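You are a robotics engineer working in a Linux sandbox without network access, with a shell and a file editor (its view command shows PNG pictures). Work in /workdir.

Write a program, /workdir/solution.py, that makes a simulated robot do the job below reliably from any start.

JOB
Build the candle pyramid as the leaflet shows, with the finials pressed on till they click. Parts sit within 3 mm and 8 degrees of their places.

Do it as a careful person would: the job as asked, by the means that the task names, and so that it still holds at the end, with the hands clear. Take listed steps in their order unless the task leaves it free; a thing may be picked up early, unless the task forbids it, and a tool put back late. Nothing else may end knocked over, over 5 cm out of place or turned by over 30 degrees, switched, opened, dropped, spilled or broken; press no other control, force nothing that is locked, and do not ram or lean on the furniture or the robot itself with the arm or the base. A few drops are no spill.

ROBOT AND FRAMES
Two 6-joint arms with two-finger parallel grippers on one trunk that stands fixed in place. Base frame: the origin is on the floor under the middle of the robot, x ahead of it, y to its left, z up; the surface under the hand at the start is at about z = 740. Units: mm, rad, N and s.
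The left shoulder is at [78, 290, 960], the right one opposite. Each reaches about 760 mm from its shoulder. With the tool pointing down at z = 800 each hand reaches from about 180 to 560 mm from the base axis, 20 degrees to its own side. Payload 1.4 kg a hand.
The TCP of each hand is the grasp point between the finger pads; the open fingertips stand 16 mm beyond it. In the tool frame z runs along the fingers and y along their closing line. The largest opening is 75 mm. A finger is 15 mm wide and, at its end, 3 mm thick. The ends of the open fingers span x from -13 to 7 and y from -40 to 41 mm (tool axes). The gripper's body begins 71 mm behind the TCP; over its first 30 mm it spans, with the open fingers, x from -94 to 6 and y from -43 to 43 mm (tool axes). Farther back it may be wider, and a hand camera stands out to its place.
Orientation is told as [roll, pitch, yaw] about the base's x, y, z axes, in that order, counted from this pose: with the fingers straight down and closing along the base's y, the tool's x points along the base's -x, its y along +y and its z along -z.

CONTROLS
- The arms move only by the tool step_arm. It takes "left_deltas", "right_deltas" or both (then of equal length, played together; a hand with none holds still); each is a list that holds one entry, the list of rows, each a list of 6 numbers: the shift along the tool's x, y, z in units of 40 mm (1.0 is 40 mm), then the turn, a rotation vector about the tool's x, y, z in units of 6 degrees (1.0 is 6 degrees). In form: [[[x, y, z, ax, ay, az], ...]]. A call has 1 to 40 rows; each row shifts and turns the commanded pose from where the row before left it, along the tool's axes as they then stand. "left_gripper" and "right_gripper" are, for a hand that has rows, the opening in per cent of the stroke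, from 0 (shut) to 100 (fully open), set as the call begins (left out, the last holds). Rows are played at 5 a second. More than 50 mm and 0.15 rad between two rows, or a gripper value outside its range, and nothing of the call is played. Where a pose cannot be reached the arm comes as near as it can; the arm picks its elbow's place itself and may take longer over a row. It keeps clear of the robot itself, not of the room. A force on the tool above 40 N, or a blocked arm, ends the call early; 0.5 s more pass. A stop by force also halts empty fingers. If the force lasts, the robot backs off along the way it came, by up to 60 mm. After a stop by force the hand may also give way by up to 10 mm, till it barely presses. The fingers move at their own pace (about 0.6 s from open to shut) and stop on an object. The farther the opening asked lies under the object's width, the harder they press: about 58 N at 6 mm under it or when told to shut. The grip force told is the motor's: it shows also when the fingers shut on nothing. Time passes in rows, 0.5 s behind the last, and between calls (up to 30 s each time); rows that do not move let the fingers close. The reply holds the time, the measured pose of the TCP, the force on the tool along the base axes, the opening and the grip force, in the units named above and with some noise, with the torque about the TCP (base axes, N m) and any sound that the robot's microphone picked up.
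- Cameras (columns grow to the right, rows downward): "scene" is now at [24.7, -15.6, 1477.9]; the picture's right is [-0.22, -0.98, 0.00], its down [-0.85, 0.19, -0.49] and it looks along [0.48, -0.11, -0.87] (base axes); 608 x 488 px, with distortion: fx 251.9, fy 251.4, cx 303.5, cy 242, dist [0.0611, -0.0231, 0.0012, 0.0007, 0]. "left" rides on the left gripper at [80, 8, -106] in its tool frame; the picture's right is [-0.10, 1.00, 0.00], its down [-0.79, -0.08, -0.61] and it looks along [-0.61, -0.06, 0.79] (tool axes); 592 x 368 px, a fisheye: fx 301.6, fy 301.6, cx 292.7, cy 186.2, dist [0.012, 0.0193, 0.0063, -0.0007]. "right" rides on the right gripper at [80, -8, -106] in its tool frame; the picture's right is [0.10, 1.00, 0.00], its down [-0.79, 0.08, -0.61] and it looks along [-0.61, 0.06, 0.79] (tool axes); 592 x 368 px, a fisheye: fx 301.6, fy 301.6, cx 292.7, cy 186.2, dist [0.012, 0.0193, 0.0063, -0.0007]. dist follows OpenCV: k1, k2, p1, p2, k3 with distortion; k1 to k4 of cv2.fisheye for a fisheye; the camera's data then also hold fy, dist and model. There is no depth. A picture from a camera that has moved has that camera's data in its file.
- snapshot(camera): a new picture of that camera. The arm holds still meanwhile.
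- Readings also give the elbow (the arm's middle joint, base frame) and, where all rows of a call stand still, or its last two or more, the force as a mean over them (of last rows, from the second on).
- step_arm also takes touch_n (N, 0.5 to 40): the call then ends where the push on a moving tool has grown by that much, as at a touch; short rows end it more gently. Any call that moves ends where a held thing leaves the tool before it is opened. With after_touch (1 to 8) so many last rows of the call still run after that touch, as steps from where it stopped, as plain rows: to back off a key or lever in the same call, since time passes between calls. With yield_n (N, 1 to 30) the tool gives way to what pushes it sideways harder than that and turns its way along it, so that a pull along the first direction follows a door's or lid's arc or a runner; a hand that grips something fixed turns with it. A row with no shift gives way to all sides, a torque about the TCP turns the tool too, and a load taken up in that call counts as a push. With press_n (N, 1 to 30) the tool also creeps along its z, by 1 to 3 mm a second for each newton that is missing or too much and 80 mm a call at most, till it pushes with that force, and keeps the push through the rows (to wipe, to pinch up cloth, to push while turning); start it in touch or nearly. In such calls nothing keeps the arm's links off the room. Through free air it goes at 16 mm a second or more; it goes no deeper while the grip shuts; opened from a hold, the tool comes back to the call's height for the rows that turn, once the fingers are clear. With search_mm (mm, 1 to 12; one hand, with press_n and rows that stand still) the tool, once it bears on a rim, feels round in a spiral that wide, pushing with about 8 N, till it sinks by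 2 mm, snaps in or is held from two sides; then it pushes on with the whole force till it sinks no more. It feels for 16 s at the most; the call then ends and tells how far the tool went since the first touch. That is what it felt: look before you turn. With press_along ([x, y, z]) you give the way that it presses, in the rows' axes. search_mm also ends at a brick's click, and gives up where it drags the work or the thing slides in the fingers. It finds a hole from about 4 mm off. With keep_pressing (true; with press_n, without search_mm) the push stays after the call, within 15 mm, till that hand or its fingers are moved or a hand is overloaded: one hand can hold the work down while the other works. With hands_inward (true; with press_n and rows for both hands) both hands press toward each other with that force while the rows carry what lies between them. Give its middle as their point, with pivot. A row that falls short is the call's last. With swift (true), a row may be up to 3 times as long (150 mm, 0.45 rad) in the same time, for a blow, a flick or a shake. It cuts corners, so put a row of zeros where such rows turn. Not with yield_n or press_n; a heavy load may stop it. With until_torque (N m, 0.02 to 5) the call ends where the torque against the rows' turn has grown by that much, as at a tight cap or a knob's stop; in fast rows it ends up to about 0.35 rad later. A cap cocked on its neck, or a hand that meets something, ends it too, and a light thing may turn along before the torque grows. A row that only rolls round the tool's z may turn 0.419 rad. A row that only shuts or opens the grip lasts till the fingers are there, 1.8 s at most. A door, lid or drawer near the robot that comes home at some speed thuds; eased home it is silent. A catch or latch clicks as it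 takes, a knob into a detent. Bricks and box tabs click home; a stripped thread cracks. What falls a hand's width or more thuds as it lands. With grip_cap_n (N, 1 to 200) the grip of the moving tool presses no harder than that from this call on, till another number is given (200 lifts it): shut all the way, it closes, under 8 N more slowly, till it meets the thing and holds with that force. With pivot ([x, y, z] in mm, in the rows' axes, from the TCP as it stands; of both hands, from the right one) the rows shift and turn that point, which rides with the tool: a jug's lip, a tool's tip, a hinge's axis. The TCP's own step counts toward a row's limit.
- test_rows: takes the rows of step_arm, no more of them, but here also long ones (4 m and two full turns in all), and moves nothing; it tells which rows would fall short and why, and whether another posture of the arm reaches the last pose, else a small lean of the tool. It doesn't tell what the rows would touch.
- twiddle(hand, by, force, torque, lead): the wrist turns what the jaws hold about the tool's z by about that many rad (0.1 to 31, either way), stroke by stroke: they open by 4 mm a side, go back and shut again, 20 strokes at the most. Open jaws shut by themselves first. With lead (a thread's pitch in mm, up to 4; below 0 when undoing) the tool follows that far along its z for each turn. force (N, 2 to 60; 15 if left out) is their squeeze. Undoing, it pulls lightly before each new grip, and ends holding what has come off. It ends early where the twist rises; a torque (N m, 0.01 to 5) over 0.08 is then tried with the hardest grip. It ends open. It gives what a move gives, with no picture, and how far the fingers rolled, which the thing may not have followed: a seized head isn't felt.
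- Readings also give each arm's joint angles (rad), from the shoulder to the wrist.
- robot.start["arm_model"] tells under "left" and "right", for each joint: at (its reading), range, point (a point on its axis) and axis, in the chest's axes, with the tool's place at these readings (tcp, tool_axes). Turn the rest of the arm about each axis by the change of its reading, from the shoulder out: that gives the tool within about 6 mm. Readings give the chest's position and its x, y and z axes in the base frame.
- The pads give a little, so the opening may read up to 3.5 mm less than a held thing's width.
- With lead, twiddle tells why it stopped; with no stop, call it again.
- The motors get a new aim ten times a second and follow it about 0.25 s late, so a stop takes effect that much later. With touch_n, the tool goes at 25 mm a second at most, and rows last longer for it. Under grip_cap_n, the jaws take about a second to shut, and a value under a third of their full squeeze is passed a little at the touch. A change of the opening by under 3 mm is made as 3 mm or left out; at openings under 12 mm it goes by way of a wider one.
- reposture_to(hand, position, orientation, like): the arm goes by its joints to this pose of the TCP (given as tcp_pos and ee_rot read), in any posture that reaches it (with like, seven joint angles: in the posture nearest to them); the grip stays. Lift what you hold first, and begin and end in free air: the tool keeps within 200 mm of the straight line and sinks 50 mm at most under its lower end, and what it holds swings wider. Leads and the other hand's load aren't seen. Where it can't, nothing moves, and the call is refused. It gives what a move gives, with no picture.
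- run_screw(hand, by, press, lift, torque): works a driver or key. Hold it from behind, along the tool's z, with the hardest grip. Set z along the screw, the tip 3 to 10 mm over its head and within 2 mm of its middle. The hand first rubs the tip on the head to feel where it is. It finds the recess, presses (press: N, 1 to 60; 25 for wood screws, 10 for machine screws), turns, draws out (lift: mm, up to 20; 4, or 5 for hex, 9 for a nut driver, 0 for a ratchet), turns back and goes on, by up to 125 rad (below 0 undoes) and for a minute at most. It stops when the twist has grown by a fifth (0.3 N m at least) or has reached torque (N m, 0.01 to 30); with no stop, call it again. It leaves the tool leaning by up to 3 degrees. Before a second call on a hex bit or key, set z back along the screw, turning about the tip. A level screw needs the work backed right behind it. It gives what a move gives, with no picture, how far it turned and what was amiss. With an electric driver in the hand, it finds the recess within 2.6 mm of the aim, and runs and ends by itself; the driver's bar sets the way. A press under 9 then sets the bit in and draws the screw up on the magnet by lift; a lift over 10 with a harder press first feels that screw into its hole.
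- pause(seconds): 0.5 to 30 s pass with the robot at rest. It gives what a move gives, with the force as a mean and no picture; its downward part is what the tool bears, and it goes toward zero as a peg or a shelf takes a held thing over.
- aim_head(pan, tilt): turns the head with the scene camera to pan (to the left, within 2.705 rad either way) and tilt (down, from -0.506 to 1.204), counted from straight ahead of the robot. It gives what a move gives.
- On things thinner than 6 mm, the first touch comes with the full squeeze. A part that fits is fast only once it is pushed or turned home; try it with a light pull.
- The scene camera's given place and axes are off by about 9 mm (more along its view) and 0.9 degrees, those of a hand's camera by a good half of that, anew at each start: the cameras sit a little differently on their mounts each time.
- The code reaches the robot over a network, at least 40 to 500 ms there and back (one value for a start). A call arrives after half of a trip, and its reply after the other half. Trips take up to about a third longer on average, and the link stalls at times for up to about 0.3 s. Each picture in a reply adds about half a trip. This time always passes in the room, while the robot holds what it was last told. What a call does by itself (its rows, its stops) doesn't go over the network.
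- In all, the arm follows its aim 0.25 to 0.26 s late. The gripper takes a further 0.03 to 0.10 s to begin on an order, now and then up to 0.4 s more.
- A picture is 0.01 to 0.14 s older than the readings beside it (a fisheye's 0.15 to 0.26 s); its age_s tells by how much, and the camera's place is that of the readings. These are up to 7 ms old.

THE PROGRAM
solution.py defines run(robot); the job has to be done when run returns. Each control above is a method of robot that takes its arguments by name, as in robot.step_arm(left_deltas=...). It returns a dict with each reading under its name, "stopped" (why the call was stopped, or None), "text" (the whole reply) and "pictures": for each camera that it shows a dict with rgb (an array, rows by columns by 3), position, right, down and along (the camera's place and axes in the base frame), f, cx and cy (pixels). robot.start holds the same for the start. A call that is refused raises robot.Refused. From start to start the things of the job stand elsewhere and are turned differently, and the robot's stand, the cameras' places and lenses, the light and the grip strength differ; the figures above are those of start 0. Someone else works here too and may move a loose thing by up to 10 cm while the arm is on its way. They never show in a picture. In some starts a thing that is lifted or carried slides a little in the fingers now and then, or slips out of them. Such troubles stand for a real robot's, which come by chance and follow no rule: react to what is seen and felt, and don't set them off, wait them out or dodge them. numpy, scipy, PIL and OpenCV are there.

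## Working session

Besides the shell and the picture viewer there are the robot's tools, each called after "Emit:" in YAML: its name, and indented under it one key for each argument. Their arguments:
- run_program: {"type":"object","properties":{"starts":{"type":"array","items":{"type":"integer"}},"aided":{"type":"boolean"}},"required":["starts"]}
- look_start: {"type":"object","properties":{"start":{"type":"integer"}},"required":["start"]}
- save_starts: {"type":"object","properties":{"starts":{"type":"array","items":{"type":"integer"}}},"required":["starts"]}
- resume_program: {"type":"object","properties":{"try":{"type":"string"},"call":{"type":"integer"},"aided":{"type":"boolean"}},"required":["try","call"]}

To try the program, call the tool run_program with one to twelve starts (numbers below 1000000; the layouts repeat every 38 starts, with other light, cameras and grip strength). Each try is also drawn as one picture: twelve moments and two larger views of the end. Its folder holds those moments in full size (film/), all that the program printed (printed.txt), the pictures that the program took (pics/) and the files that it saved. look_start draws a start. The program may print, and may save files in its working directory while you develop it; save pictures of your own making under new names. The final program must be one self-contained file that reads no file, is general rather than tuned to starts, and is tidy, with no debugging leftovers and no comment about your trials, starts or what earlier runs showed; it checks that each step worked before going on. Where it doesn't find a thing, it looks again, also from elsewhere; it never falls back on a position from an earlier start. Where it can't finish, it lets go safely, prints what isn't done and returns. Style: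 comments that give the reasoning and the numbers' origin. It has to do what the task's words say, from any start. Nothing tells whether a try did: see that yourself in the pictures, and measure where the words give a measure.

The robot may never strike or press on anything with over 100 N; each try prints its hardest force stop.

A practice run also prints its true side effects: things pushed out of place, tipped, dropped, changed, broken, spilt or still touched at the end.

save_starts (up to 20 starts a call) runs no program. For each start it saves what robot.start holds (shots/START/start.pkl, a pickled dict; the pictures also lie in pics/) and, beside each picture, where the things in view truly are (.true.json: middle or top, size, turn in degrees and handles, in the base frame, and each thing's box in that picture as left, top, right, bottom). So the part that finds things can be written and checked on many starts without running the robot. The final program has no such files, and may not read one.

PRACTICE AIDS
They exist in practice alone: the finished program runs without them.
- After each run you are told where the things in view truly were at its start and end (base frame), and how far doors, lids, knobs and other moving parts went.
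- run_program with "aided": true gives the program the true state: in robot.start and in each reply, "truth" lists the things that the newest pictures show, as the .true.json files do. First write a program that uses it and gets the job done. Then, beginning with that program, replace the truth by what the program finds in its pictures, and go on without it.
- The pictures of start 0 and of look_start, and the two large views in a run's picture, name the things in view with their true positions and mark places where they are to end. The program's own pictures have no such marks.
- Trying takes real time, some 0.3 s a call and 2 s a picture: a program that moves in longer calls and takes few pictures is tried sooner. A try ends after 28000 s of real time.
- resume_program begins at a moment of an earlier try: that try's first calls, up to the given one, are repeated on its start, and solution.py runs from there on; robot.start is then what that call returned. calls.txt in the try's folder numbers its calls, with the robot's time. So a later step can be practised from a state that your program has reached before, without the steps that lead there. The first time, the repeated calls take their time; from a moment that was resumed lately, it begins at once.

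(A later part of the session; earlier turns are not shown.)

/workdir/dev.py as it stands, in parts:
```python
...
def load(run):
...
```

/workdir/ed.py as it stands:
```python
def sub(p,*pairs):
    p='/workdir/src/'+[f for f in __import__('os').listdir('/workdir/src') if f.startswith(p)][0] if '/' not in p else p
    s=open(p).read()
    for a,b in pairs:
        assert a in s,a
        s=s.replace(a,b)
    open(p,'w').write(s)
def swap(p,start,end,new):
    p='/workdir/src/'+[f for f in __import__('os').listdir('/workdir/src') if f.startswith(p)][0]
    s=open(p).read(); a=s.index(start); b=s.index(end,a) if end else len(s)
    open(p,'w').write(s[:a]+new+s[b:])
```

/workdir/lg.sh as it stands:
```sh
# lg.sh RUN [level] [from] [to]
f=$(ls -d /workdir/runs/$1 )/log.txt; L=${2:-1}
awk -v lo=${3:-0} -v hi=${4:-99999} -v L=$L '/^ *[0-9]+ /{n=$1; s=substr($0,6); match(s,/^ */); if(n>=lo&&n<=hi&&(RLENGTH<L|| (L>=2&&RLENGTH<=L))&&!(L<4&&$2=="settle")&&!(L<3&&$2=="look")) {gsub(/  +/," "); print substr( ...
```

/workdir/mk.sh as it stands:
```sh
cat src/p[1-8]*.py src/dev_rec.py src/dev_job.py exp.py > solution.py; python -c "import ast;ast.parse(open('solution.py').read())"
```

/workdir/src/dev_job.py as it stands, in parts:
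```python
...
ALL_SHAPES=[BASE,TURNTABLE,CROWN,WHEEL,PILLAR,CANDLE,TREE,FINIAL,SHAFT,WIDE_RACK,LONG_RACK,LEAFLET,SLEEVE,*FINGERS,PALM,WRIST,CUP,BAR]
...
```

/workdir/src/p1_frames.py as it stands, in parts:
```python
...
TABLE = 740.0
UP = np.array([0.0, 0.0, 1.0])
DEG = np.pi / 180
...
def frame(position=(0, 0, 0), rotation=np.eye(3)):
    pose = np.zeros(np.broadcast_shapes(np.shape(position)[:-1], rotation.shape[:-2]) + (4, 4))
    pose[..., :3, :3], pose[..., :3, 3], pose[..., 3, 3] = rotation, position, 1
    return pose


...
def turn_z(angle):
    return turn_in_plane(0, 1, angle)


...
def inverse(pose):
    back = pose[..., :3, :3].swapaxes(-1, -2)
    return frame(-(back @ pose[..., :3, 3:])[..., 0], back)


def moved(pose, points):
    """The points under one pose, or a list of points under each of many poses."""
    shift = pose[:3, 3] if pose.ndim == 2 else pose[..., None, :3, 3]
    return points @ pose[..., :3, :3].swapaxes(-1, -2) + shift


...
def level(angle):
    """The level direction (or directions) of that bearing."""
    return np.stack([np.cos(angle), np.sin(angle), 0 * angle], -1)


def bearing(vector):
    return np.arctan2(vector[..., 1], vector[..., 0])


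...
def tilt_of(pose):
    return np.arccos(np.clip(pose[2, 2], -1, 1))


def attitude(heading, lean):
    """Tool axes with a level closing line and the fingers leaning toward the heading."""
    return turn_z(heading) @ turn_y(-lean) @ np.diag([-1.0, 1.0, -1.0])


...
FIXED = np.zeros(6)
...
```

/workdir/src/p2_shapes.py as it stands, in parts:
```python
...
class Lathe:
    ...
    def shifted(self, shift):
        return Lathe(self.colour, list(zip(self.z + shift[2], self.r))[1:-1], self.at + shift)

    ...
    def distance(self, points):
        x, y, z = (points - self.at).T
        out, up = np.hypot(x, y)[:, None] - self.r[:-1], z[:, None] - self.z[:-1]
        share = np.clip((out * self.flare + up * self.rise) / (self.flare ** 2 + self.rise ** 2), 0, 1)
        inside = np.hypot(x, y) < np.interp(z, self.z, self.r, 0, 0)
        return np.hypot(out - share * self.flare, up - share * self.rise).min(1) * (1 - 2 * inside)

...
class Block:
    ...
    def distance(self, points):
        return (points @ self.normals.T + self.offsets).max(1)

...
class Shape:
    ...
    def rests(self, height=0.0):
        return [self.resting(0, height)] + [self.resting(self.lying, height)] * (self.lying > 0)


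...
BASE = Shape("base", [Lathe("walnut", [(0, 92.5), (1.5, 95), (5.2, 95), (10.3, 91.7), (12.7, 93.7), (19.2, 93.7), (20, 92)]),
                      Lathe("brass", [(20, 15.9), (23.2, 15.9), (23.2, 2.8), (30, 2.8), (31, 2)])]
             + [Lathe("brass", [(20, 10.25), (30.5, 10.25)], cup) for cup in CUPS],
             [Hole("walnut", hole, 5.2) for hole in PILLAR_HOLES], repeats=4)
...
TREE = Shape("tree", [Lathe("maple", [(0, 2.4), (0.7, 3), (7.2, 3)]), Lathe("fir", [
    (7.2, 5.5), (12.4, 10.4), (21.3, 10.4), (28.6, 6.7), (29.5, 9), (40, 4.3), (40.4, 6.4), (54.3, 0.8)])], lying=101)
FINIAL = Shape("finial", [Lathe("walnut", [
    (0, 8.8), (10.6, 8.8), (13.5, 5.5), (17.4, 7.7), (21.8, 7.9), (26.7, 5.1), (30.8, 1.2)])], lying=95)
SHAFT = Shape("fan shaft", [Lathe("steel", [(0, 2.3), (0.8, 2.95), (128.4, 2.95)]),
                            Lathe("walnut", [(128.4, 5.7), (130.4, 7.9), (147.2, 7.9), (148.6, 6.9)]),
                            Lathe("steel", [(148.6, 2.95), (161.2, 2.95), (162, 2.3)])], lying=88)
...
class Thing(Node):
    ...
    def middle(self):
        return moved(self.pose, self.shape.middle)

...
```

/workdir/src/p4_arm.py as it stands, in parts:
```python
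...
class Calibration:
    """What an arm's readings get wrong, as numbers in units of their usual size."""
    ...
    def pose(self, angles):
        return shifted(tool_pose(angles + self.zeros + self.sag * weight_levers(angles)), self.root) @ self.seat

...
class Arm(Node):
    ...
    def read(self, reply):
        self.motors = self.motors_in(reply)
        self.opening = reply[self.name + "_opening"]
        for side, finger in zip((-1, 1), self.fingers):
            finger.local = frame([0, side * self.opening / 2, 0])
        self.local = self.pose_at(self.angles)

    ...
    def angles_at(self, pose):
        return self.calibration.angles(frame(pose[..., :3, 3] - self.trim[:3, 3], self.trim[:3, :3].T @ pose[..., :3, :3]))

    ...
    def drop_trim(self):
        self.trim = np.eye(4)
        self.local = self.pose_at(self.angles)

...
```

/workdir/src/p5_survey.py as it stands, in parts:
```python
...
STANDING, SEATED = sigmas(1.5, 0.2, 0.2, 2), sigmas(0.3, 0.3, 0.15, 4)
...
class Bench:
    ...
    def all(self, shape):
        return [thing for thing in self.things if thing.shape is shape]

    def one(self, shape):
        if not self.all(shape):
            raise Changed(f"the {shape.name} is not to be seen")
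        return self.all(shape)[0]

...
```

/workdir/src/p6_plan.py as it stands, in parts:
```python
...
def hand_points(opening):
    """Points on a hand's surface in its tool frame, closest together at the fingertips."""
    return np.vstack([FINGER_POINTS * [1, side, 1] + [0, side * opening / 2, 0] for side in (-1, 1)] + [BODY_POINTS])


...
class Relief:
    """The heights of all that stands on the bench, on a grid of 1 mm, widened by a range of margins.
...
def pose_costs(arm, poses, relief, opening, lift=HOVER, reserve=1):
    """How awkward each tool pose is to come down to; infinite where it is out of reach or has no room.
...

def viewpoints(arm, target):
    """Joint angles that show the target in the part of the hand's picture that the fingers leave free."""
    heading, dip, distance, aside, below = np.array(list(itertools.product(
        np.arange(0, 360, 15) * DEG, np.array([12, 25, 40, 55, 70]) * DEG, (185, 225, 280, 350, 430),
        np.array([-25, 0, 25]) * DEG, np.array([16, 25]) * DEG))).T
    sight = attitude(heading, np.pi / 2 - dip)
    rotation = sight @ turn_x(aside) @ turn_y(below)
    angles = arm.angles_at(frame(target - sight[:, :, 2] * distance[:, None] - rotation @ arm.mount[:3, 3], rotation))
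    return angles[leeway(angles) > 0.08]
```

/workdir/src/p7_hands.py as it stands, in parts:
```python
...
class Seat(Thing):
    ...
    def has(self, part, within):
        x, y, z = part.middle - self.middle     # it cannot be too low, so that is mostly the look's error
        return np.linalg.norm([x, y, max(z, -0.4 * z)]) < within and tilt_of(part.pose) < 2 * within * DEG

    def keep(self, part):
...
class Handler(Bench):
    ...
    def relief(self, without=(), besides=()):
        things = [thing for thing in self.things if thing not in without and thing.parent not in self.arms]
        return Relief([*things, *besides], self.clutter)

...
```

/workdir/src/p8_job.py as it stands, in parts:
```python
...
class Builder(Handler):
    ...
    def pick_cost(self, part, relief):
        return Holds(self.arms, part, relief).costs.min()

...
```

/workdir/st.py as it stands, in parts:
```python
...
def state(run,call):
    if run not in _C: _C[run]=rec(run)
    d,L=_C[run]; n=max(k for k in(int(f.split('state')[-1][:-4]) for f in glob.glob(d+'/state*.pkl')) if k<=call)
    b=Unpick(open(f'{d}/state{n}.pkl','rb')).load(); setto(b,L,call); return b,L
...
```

View /workdir/tmp/a.png

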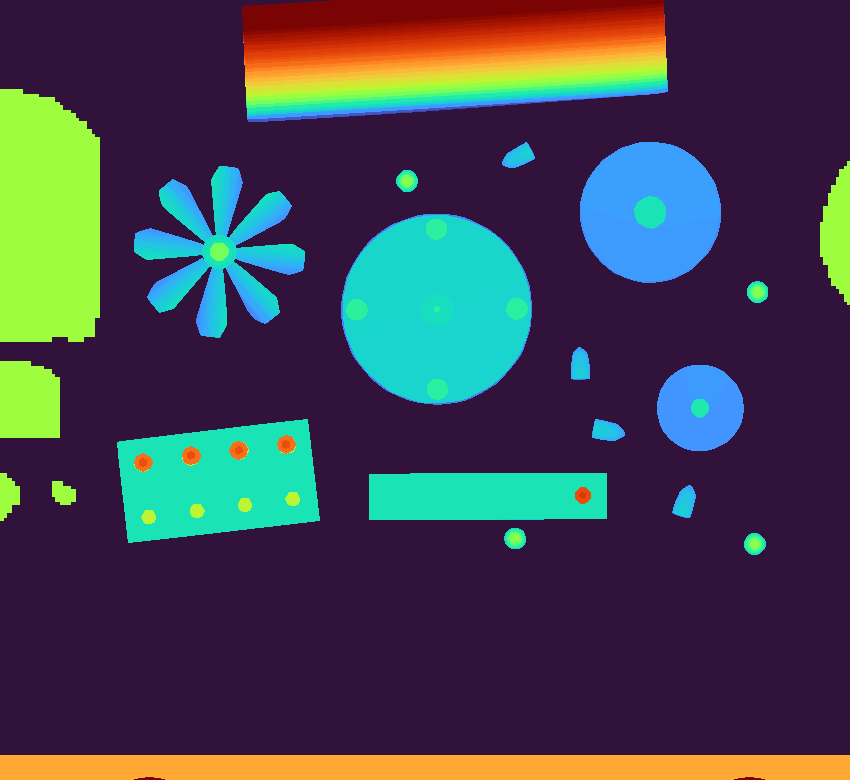

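```bash
cd /workdir && cat > tmp/e51.py <<'E'
import sys; sys.path.insert(0,'/workdir')
from ed import *
sub('p6',('''def viewpoints(arm, target):''','''def plan_rake(arm, part, relief):
    """The cost and the two tool poses of the best stroke that draws a far part nearer with the shut fingertips.

    Rolled on its side the hand has its camera off the bench, so it can lean more and reaches 50 mm farther.
    """
    heading = bearing(part.middle - arm.calibration.root)
    lean, roll, behind, height = np.array(list(itertools.product(
        np.arange(40, 70, 3) * DEG, np.array([-105, -90, 90, 105]) * DEG, range(8, 29, 4), range(6, 19, 2)))).T
    tips = np.r_[part.middle[:2], TABLE] + np.outer(behind, level(heading)) + np.outer(height, UP)
    starts = frame(tips, attitude(heading, lean) @ turn_z(roll)) @ frame([-1.3, 0, -16])
    ends = shifted(starts, np.outer(6 - height, UP) - 60 * level(heading))
    costs = height + pose_costs(arm, starts, relief, 0) + pose_costs(arm, ends, relief, 0)
    costs[part.shape.distance(np.vstack(moved(inverse(part.pose) @ starts, hand_points(0)))).reshape(len(tips), -1).min(1) < -1] = np.inf
    return costs.min(), starts[costs.argmin()], ends[costs.argmin()]


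def viewpoints(arm, target):'''))
E
python tmp/e51.py && bash mk.sh && cat > tmp/q.py <<'E'
exec(open('/workdir/st.py').read())
b,L=state('036_start8',1025)
none=Relief([],0*b.clutter)
a=b.arms[0]
for r in (680,695,705,713,720,727,735):
  for y in (0,90):
    f=Thing(FINIAL,frame(a.calibration.root*[1,1,0]+r*level(-.4)+TABLE*UP,turn_z(-.4+y*DEG))@FINIAL.rests()[1],FIXED)
    t=time.time(); c,s,e=plan_rake(a,f,none); print(r,y,round(c,1),turn_z(.4)@(moved(s,np.array([1.3,0,16]))-f.middle),round(np.arccos(-s[2,2])/DEG),a.angles_at(s),round(time.time()-t,1))
d=pickle.load(open(f'/workdir/tmp/survey_11.pkl','rb')); b.clutter=d['clutter']; b.bare=d['bare']; S={s.name:s for s in ALL_SHAPES}
b.things=[Thing(S[k],p,STANDING) for k,p in d['things']]
for a,(c,m) in zip(b.arms,d['cal']): a.calibration=Calibration(a.side,c if len(c)==22 else np.r_[c[:10],0,0,0,c[16:]]); a.mount=m; a.drop_trim()
for t in b.all(FINIAL)+b.all(TREE):
    if t.middle[0]>650: print(t.shape.name,t.middle,t.pose[:3,2],[np.hypot(*(t.middle-a.calibration.root)[:2]).round() for a in b.arms],b.pick_cost(t,none),b.pick_cost(t,b.relief([t])),plan_rake(b.arms[1],t,b.relief([t]))[0],plan_rake(b.arms[1],t,b.relief([t,b.one(BASE)]))[0])
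E
python tmp/q.py
```

```text
680 0 13.2 [28.    0.   -0.43] 55 [-0.33  1.35  0.96 -0.19  0.09 -1.55] 0.9
680 90 12.7 [28.    0.   -2.43] 52 [-0.33  1.37  0.88 -0.08  0.09 -1.54] 0.5
695 0 17.5 [28.    0.    1.57] 58 [-0.33  1.41  0.86 -0.21  0.09 -1.55] 0.5
695 90 17.5 [28.    0.    1.57] 58 [-0.33  1.41  0.86 -0.21  0.09 -1.55] 0.5
705 0 20.6 [16.    0.    5.57] 58 [-0.33  1.39  0.89 -0.22  0.09 -1.55] 0.6
705 90 20.6 [16.    0.    5.57] 58 [-0.33  1.39  0.89 -0.22  0.09 -1.55] 0.5
713 0 22.5 [8.   0.   7.57] 58 [-0.33  1.39  0.89 -0.21  0.09 -1.55] 0.5
713 90 24.0 [12.    0.    7.57] 58 [-0.33  1.41  0.84 -0.19  0.09 -1.55] 0.4
720 0 25.7 [8.   0.   7.57] 58 [-0.33  1.43  0.81 -0.17  0.09 -1.55] 0.5
720 90 27.5 [8.   0.   9.57] 58 [-0.33  1.42  0.81 -0.17  0.09 -1.55] 0.7
727 0 34.9 [8.   0.   7.57] 58 [-0.33  1.48  0.7  -0.11  0.09 -1.55] 0.5
727 90 36.3 [8.   0.   9.57] 58 [-0.33  1.47  0.71 -0.11  0.09 -1.55] 0.4
735 0 inf [ 8.    0.   -2.43] 40 [-0.33  1.61  0.24  0.59  0.04 -1.78] 0.5
735 90 inf [ 8.    0.   -2.43] 40 [-0.33  1.61  0.24  0.59  0.04 -1.78] 0.5
finial [741.98 -67.28 748.43] [-0.45  0.89 -0.09] [np.float64(771.0), np.float64(723.0)] inf inf inf inf
tree [718.53  42.31 767.13] [-0.  0.  1.] [np.float64(704.0), np.float64(745.0)] 8.364669367502163 28.299116363344226 inf inf
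```

```bash
cd /workdir && python - <<'E'
import sys; sys.path.insert(0,'/workdir')
from ed import *
swap('p6','def plan_rake','def viewpoints','')
E
bash mk.sh; echo /workdir/runs/036_start9/state1057.pkl > tmp/resume.txt; ls runs/036_start9/state1057.pkl tmp/stop_on_trouble; sed -n 1055,1059p runs/036_start9/calls.txt | cut -c1-100
```

```text
runs/036_start9/state1057.pkl
1055 2510.5 s snapshot
1056 2511.2 s snapshot
1057 2519.1 s step_arm
1058 2522.9 s step_arm
1059 2529.1 s step_arm
ls: cannot access 'tmp/stop_on_trouble': No such file or directory
```

Emit:
resume_program:
  try: "036_start9"
  call: 1057
  aided: true

```text
start 9: the program ran to its end; ended at 2840 s after 136 calls; force stops 0; side effects: none; picture: runs/037_start9/film.png
truly, at the start (base frame, mm): pyramid base middle [584.0, 16.0, 755.0], turned 174.0 degrees; maple turntable middle [468.0, -233.0, 753.0], turned 4.0 degrees; cherry crown middle [619.0, -214.0, 752.0], turned 79.0 degrees; fan shaft middle [358.0, -134.0, 825.0], turned -90.0 degrees; vane wheel middle [589.0, 232.0, 763.0], turned -92.0 degrees; maple pillar middle [405.0, 303.0, 822.0], turned -96.0 degrees; turned tree middle [302.0, -144.0, 767.0], turned -50.0 degrees; red candle middle [351.0, 309.0, 780.0], turned -96.0 degrees; maple pillar middle [400.0, 256.0, 822.0], turned -96.0 degrees; turned tree middle [484.0, -123.0, 767.0], turned -157.0 degrees; red candle middle [346.0, 261.0, 780.0], turned -96.0 degrees; maple pillar middle [394.0, 208.0, 822.0], turned -96.0 degrees; turned tree middle [312.0, -80.0, 767.0], turned -144.0 degrees; red candle middle [341.0, 214.0, 780.0], turned -96.0 degrees; maple pillar middle [389.0, 160.0, 822.0], turned -96.0 degrees; turned tree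 middle [404.0, 34.0, 767.0], turned 157.0 degrees
truly, at the end (base frame, mm): pyramid base middle [549.0, 18.0, 755.0], turned 144.0 degrees; maple turntable middle [549.0, 18.0, 776.0], turned 53.0 degrees; cherry crown middle [549.0, 18.0, 882.0], turned 144.0 degrees; vane wheel middle [549.0, 18.0, 941.0], turned -115.0 degrees; maple pillar middle [492.0, 9.0, 818.0], turned -133.0 degrees; turned tree middle [531.0, -6.0, 791.0], turned -66.0 degrees; red candle middle [596.0, 83.0, 796.0], turned -112.0 degrees; maple pillar middle [540.0, 75.0, 818.0], turned -106.0 degrees; red candle middle [485.0, 65.0, 796.0], turned -63.0 degrees; maple pillar middle [558.0, -39.0, 818.0], turned -129.0 degrees; turned tree middle [525.0, 36.0, 791.0], turned -139.0 degrees; red candle middle [503.0, -47.0, 796.0], turned -102.0 degrees; red candle middle [614.0, -29.0, 796.0], turned -70.0 degrees; walnut finial middle [607.0, 27.0, 895.0], turned 176.0 degrees; walnut finial middle [492.0, 9.0, 895.0], turned 174.0 degrees; walnut finial middle [540.0, 75.0, 895.0], turned -144.0 degrees
```

```bash
cd /workdir; bash lg.sh 037_start9 3 | head -60; grep -c plan_rake src/p6*
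```

```text
1057 FETCH fan shaft for [546.4 18.34 770.17] cost 2.13
1057 pick [ 356.12 -136.03 824.58] tilt 0 left 0.99 [ 0.47 -0.6 -0.65]
1064 look 1 fa69 arm [ 0.6 -0.7 1. ]
1066 look 2 fa70 arm [ 1. 0.2 -0.5]
1067 at grasp [-0.46 -0.95 -0.1 ]
1068 opening 14.60 16 [110.23 -0.66 94.83]
1069 observer [-110.04 -190.6 46.78] 0.89 1157 10
1073 look 3 fa71 | lo91 ba67 fa80 arm [-0.3 -1.9 0.1]
1073 rack [0.91 0.42] [ 0.28 0.63 -0.02] [-5.21 1.78 50.25]
1074 look 4 fa72 arm [0. 0. 0.]
1074 deliver SEAT [546.88 17.17 851.15] 3.20 [ 0.44 -0.64 -0.63]
1082 observer [ -56.96 -212.58 46.78] 0.77 371 42
1085 look 5 fa56 | va68 wi73 ba64 tu61 cr49 arm [0. 0. 0.]
1093 look 6 fa56 | va68 wi74 ba63 tu61 cr49 fa72 arm [-1.4 0.5 -0.7]
1093 miss [1.17 0.38] h 6.64 [-0.36 -0.1 0. ]
1098 look 7 fa55 | va67 wi75 ba63 tu60 cr48 fa69 arm [ 0.1 0.2 -0.1]
1098 miss [0.04 0.45] h 6.53 [-0.23 0.06 0. ]
1099 dipped [ 0.32 0.39 -3.2 ]
1101 look 8 fa59 | va68 wi75 ba64 tu60 cr48 fa72 arm [ 0.2 0.4 -0.3]
1101 seen [ 0.69 1.25 -3.09]
1105 look 9 ba56 cr56 fa61 | va60 wi73 ba60 tu60 cr45 fa63 arm [-0.7 -1.3 3.7]
1105 miss [-0.26 -0.17] h 2.94 [ 0.06 -0.41 0. ]
1106 dipped [-0.42 -0.52 -2.7 ]
1108 look 10 ba55 cr57 fa60 | va67 wi73 ba60 tu59 cr44 fa65 arm [-0.3 0.1 -0.1]
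1108 seen [-0.25 0. -2.41]
1113 look 11 ba56 cr57 fa34 | va63 wi73 ba63 tu63 cr47 fa75 arm [-0.3 -1.2 -0.8]
1113 RESULT [1.66 5.2 0.63] 2.03
1113 fallen tr42 tr54 tr42 tr73 pi59 pi76 pi50 pi69 ca92 ca42 ca42 ca42
1115 FETCH fan shaft for [545.69 15.53 770. ] cost 2.24
1115 pick [547.96 20.69 851.63] tilt 2 right 1.10 [ 0.61 0.59 -0.53]
1125 look 12 fa74 arm [-1. -1. 0.1]
1128 look 13 ba68 fa78 arm [ 0.5 0.5 -1.1]
1132 at grasp [-0.35 -0.23 0.62]
1133 opening 14.60 16 [122.14 0.83 77.61]
1135 look 14 fa80 arm [0. 0. 0.]
1135 deliver SEAT [546.55 16.37 851.28] 0.93 [ 0.6 0.6 -0.53]
1135 observer [-110.04 190.6 46.78] 0.58 357 115
1138 look 15 ba70 cr62 fa84 | lo83 ba54 tu49 cr38 fa59 arm [-0. 0.4 1.1]
1140 look 16 ba70 cr62 fa84 | lo83 ba55 tu50 cr38 fa58 arm [-0.1 0.1 0.1]
1140 miss [-1.11 -1.53] h 4.63 [-0.58 -0.16 -0. ]
1146 look 17 ba68 cr58 fa85 | lo83 ba55 tu49 cr39 fa59 arm [-0.1 0.4 -0. ]
1146 miss [-0.52 -1.05] h 3.42 [-0.16 0.3 0. ]
1147 dipped [-0.83 -0.63 -2.05]
1149 look 18 ba67 cr57 fa83 | lo82 ba55 tu48 cr38 fa59 arm [-0.3 -0.3 0. ]
1149 seen [-0.17 -0.66 -1.83]
1154 look 19 ba70 cr67 fa68 | lo83 ba54 tu49 cr34 fa60 arm [-0.1 -0.8 0.1]
1154 RESULT [-0.29 0.65 -0.13] 0.87
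1154 fallen tr46 tr42 tr34 tr57 pi56 pi68 pi57 pi74 ca42 ca81 ca42 ca90
1156 CHECKPOINT fan shaft t=2749 cpu=25 mem=253
1156 FETCH vane wheel for [547.34 17.18 918.3 ] cost 2.12
1156 pick [586.31 232.26 761.45] tilt 1 left 1.04 [ 0.76 -0.03 -0.65]
1160 look 20 va80 arm [-0.7 -1. 0. ]
1164 look 21 va62 arm [-0.2 0.1 -0.2]
1165 at grasp [ 0.16 -0.43 1.14]
1166 opening 16.40 18 [31.29 0.18 33.22]
1168 look 22 va59 arm [0. 0. 0.]
1168 deliver SEAT [547.68 17.28 941.81] 0.89 [ 0.68 -0.34 -0.65]
1173 observer [ -70.89 -264.55 58.22] 0.75 364 22
1176 look 23 ba63 fa0 va58 | wi88 ba62 fa65 va52 arm [-1.5 -1.7 0.7]
1181 look 24 ba68 va58 | wi88 ba61 fa70 va57 arm [0.3 0.1 0.2]
0
```

```bash
cd /workdir && cat > tmp/e52.py <<'E'
import sys; sys.path.insert(0,'/workdir')
from ed import *
sub('p7',('''        x, y, z = part.middle - self.middle     # it cannot be too low, so that is mostly the look's error
        return np.linalg.norm([x, y, max(z, -0.4 * z)]) < within and tilt_of(part.pose) < 2 * within * DEG
''','''        # No part can be too low, nor can the shaft be aside in its two holes, so that is mostly the look's error.
        x, y, z = part.middle - self.middle
        aside = np.hypot(x, y) * (0.35 if self.shape is SHAFT and within < 10 else 1)
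        return np.hypot(aside, max(z, -0.4 * z)) < within and tilt_of(part.pose) < 2 * within * DEG
'''))
E
python tmp/e52.py; bash mk.sh; df -h /workdir | tail -1
```

```text
/dev/vda        252G  2.9G   79G   4% /
```

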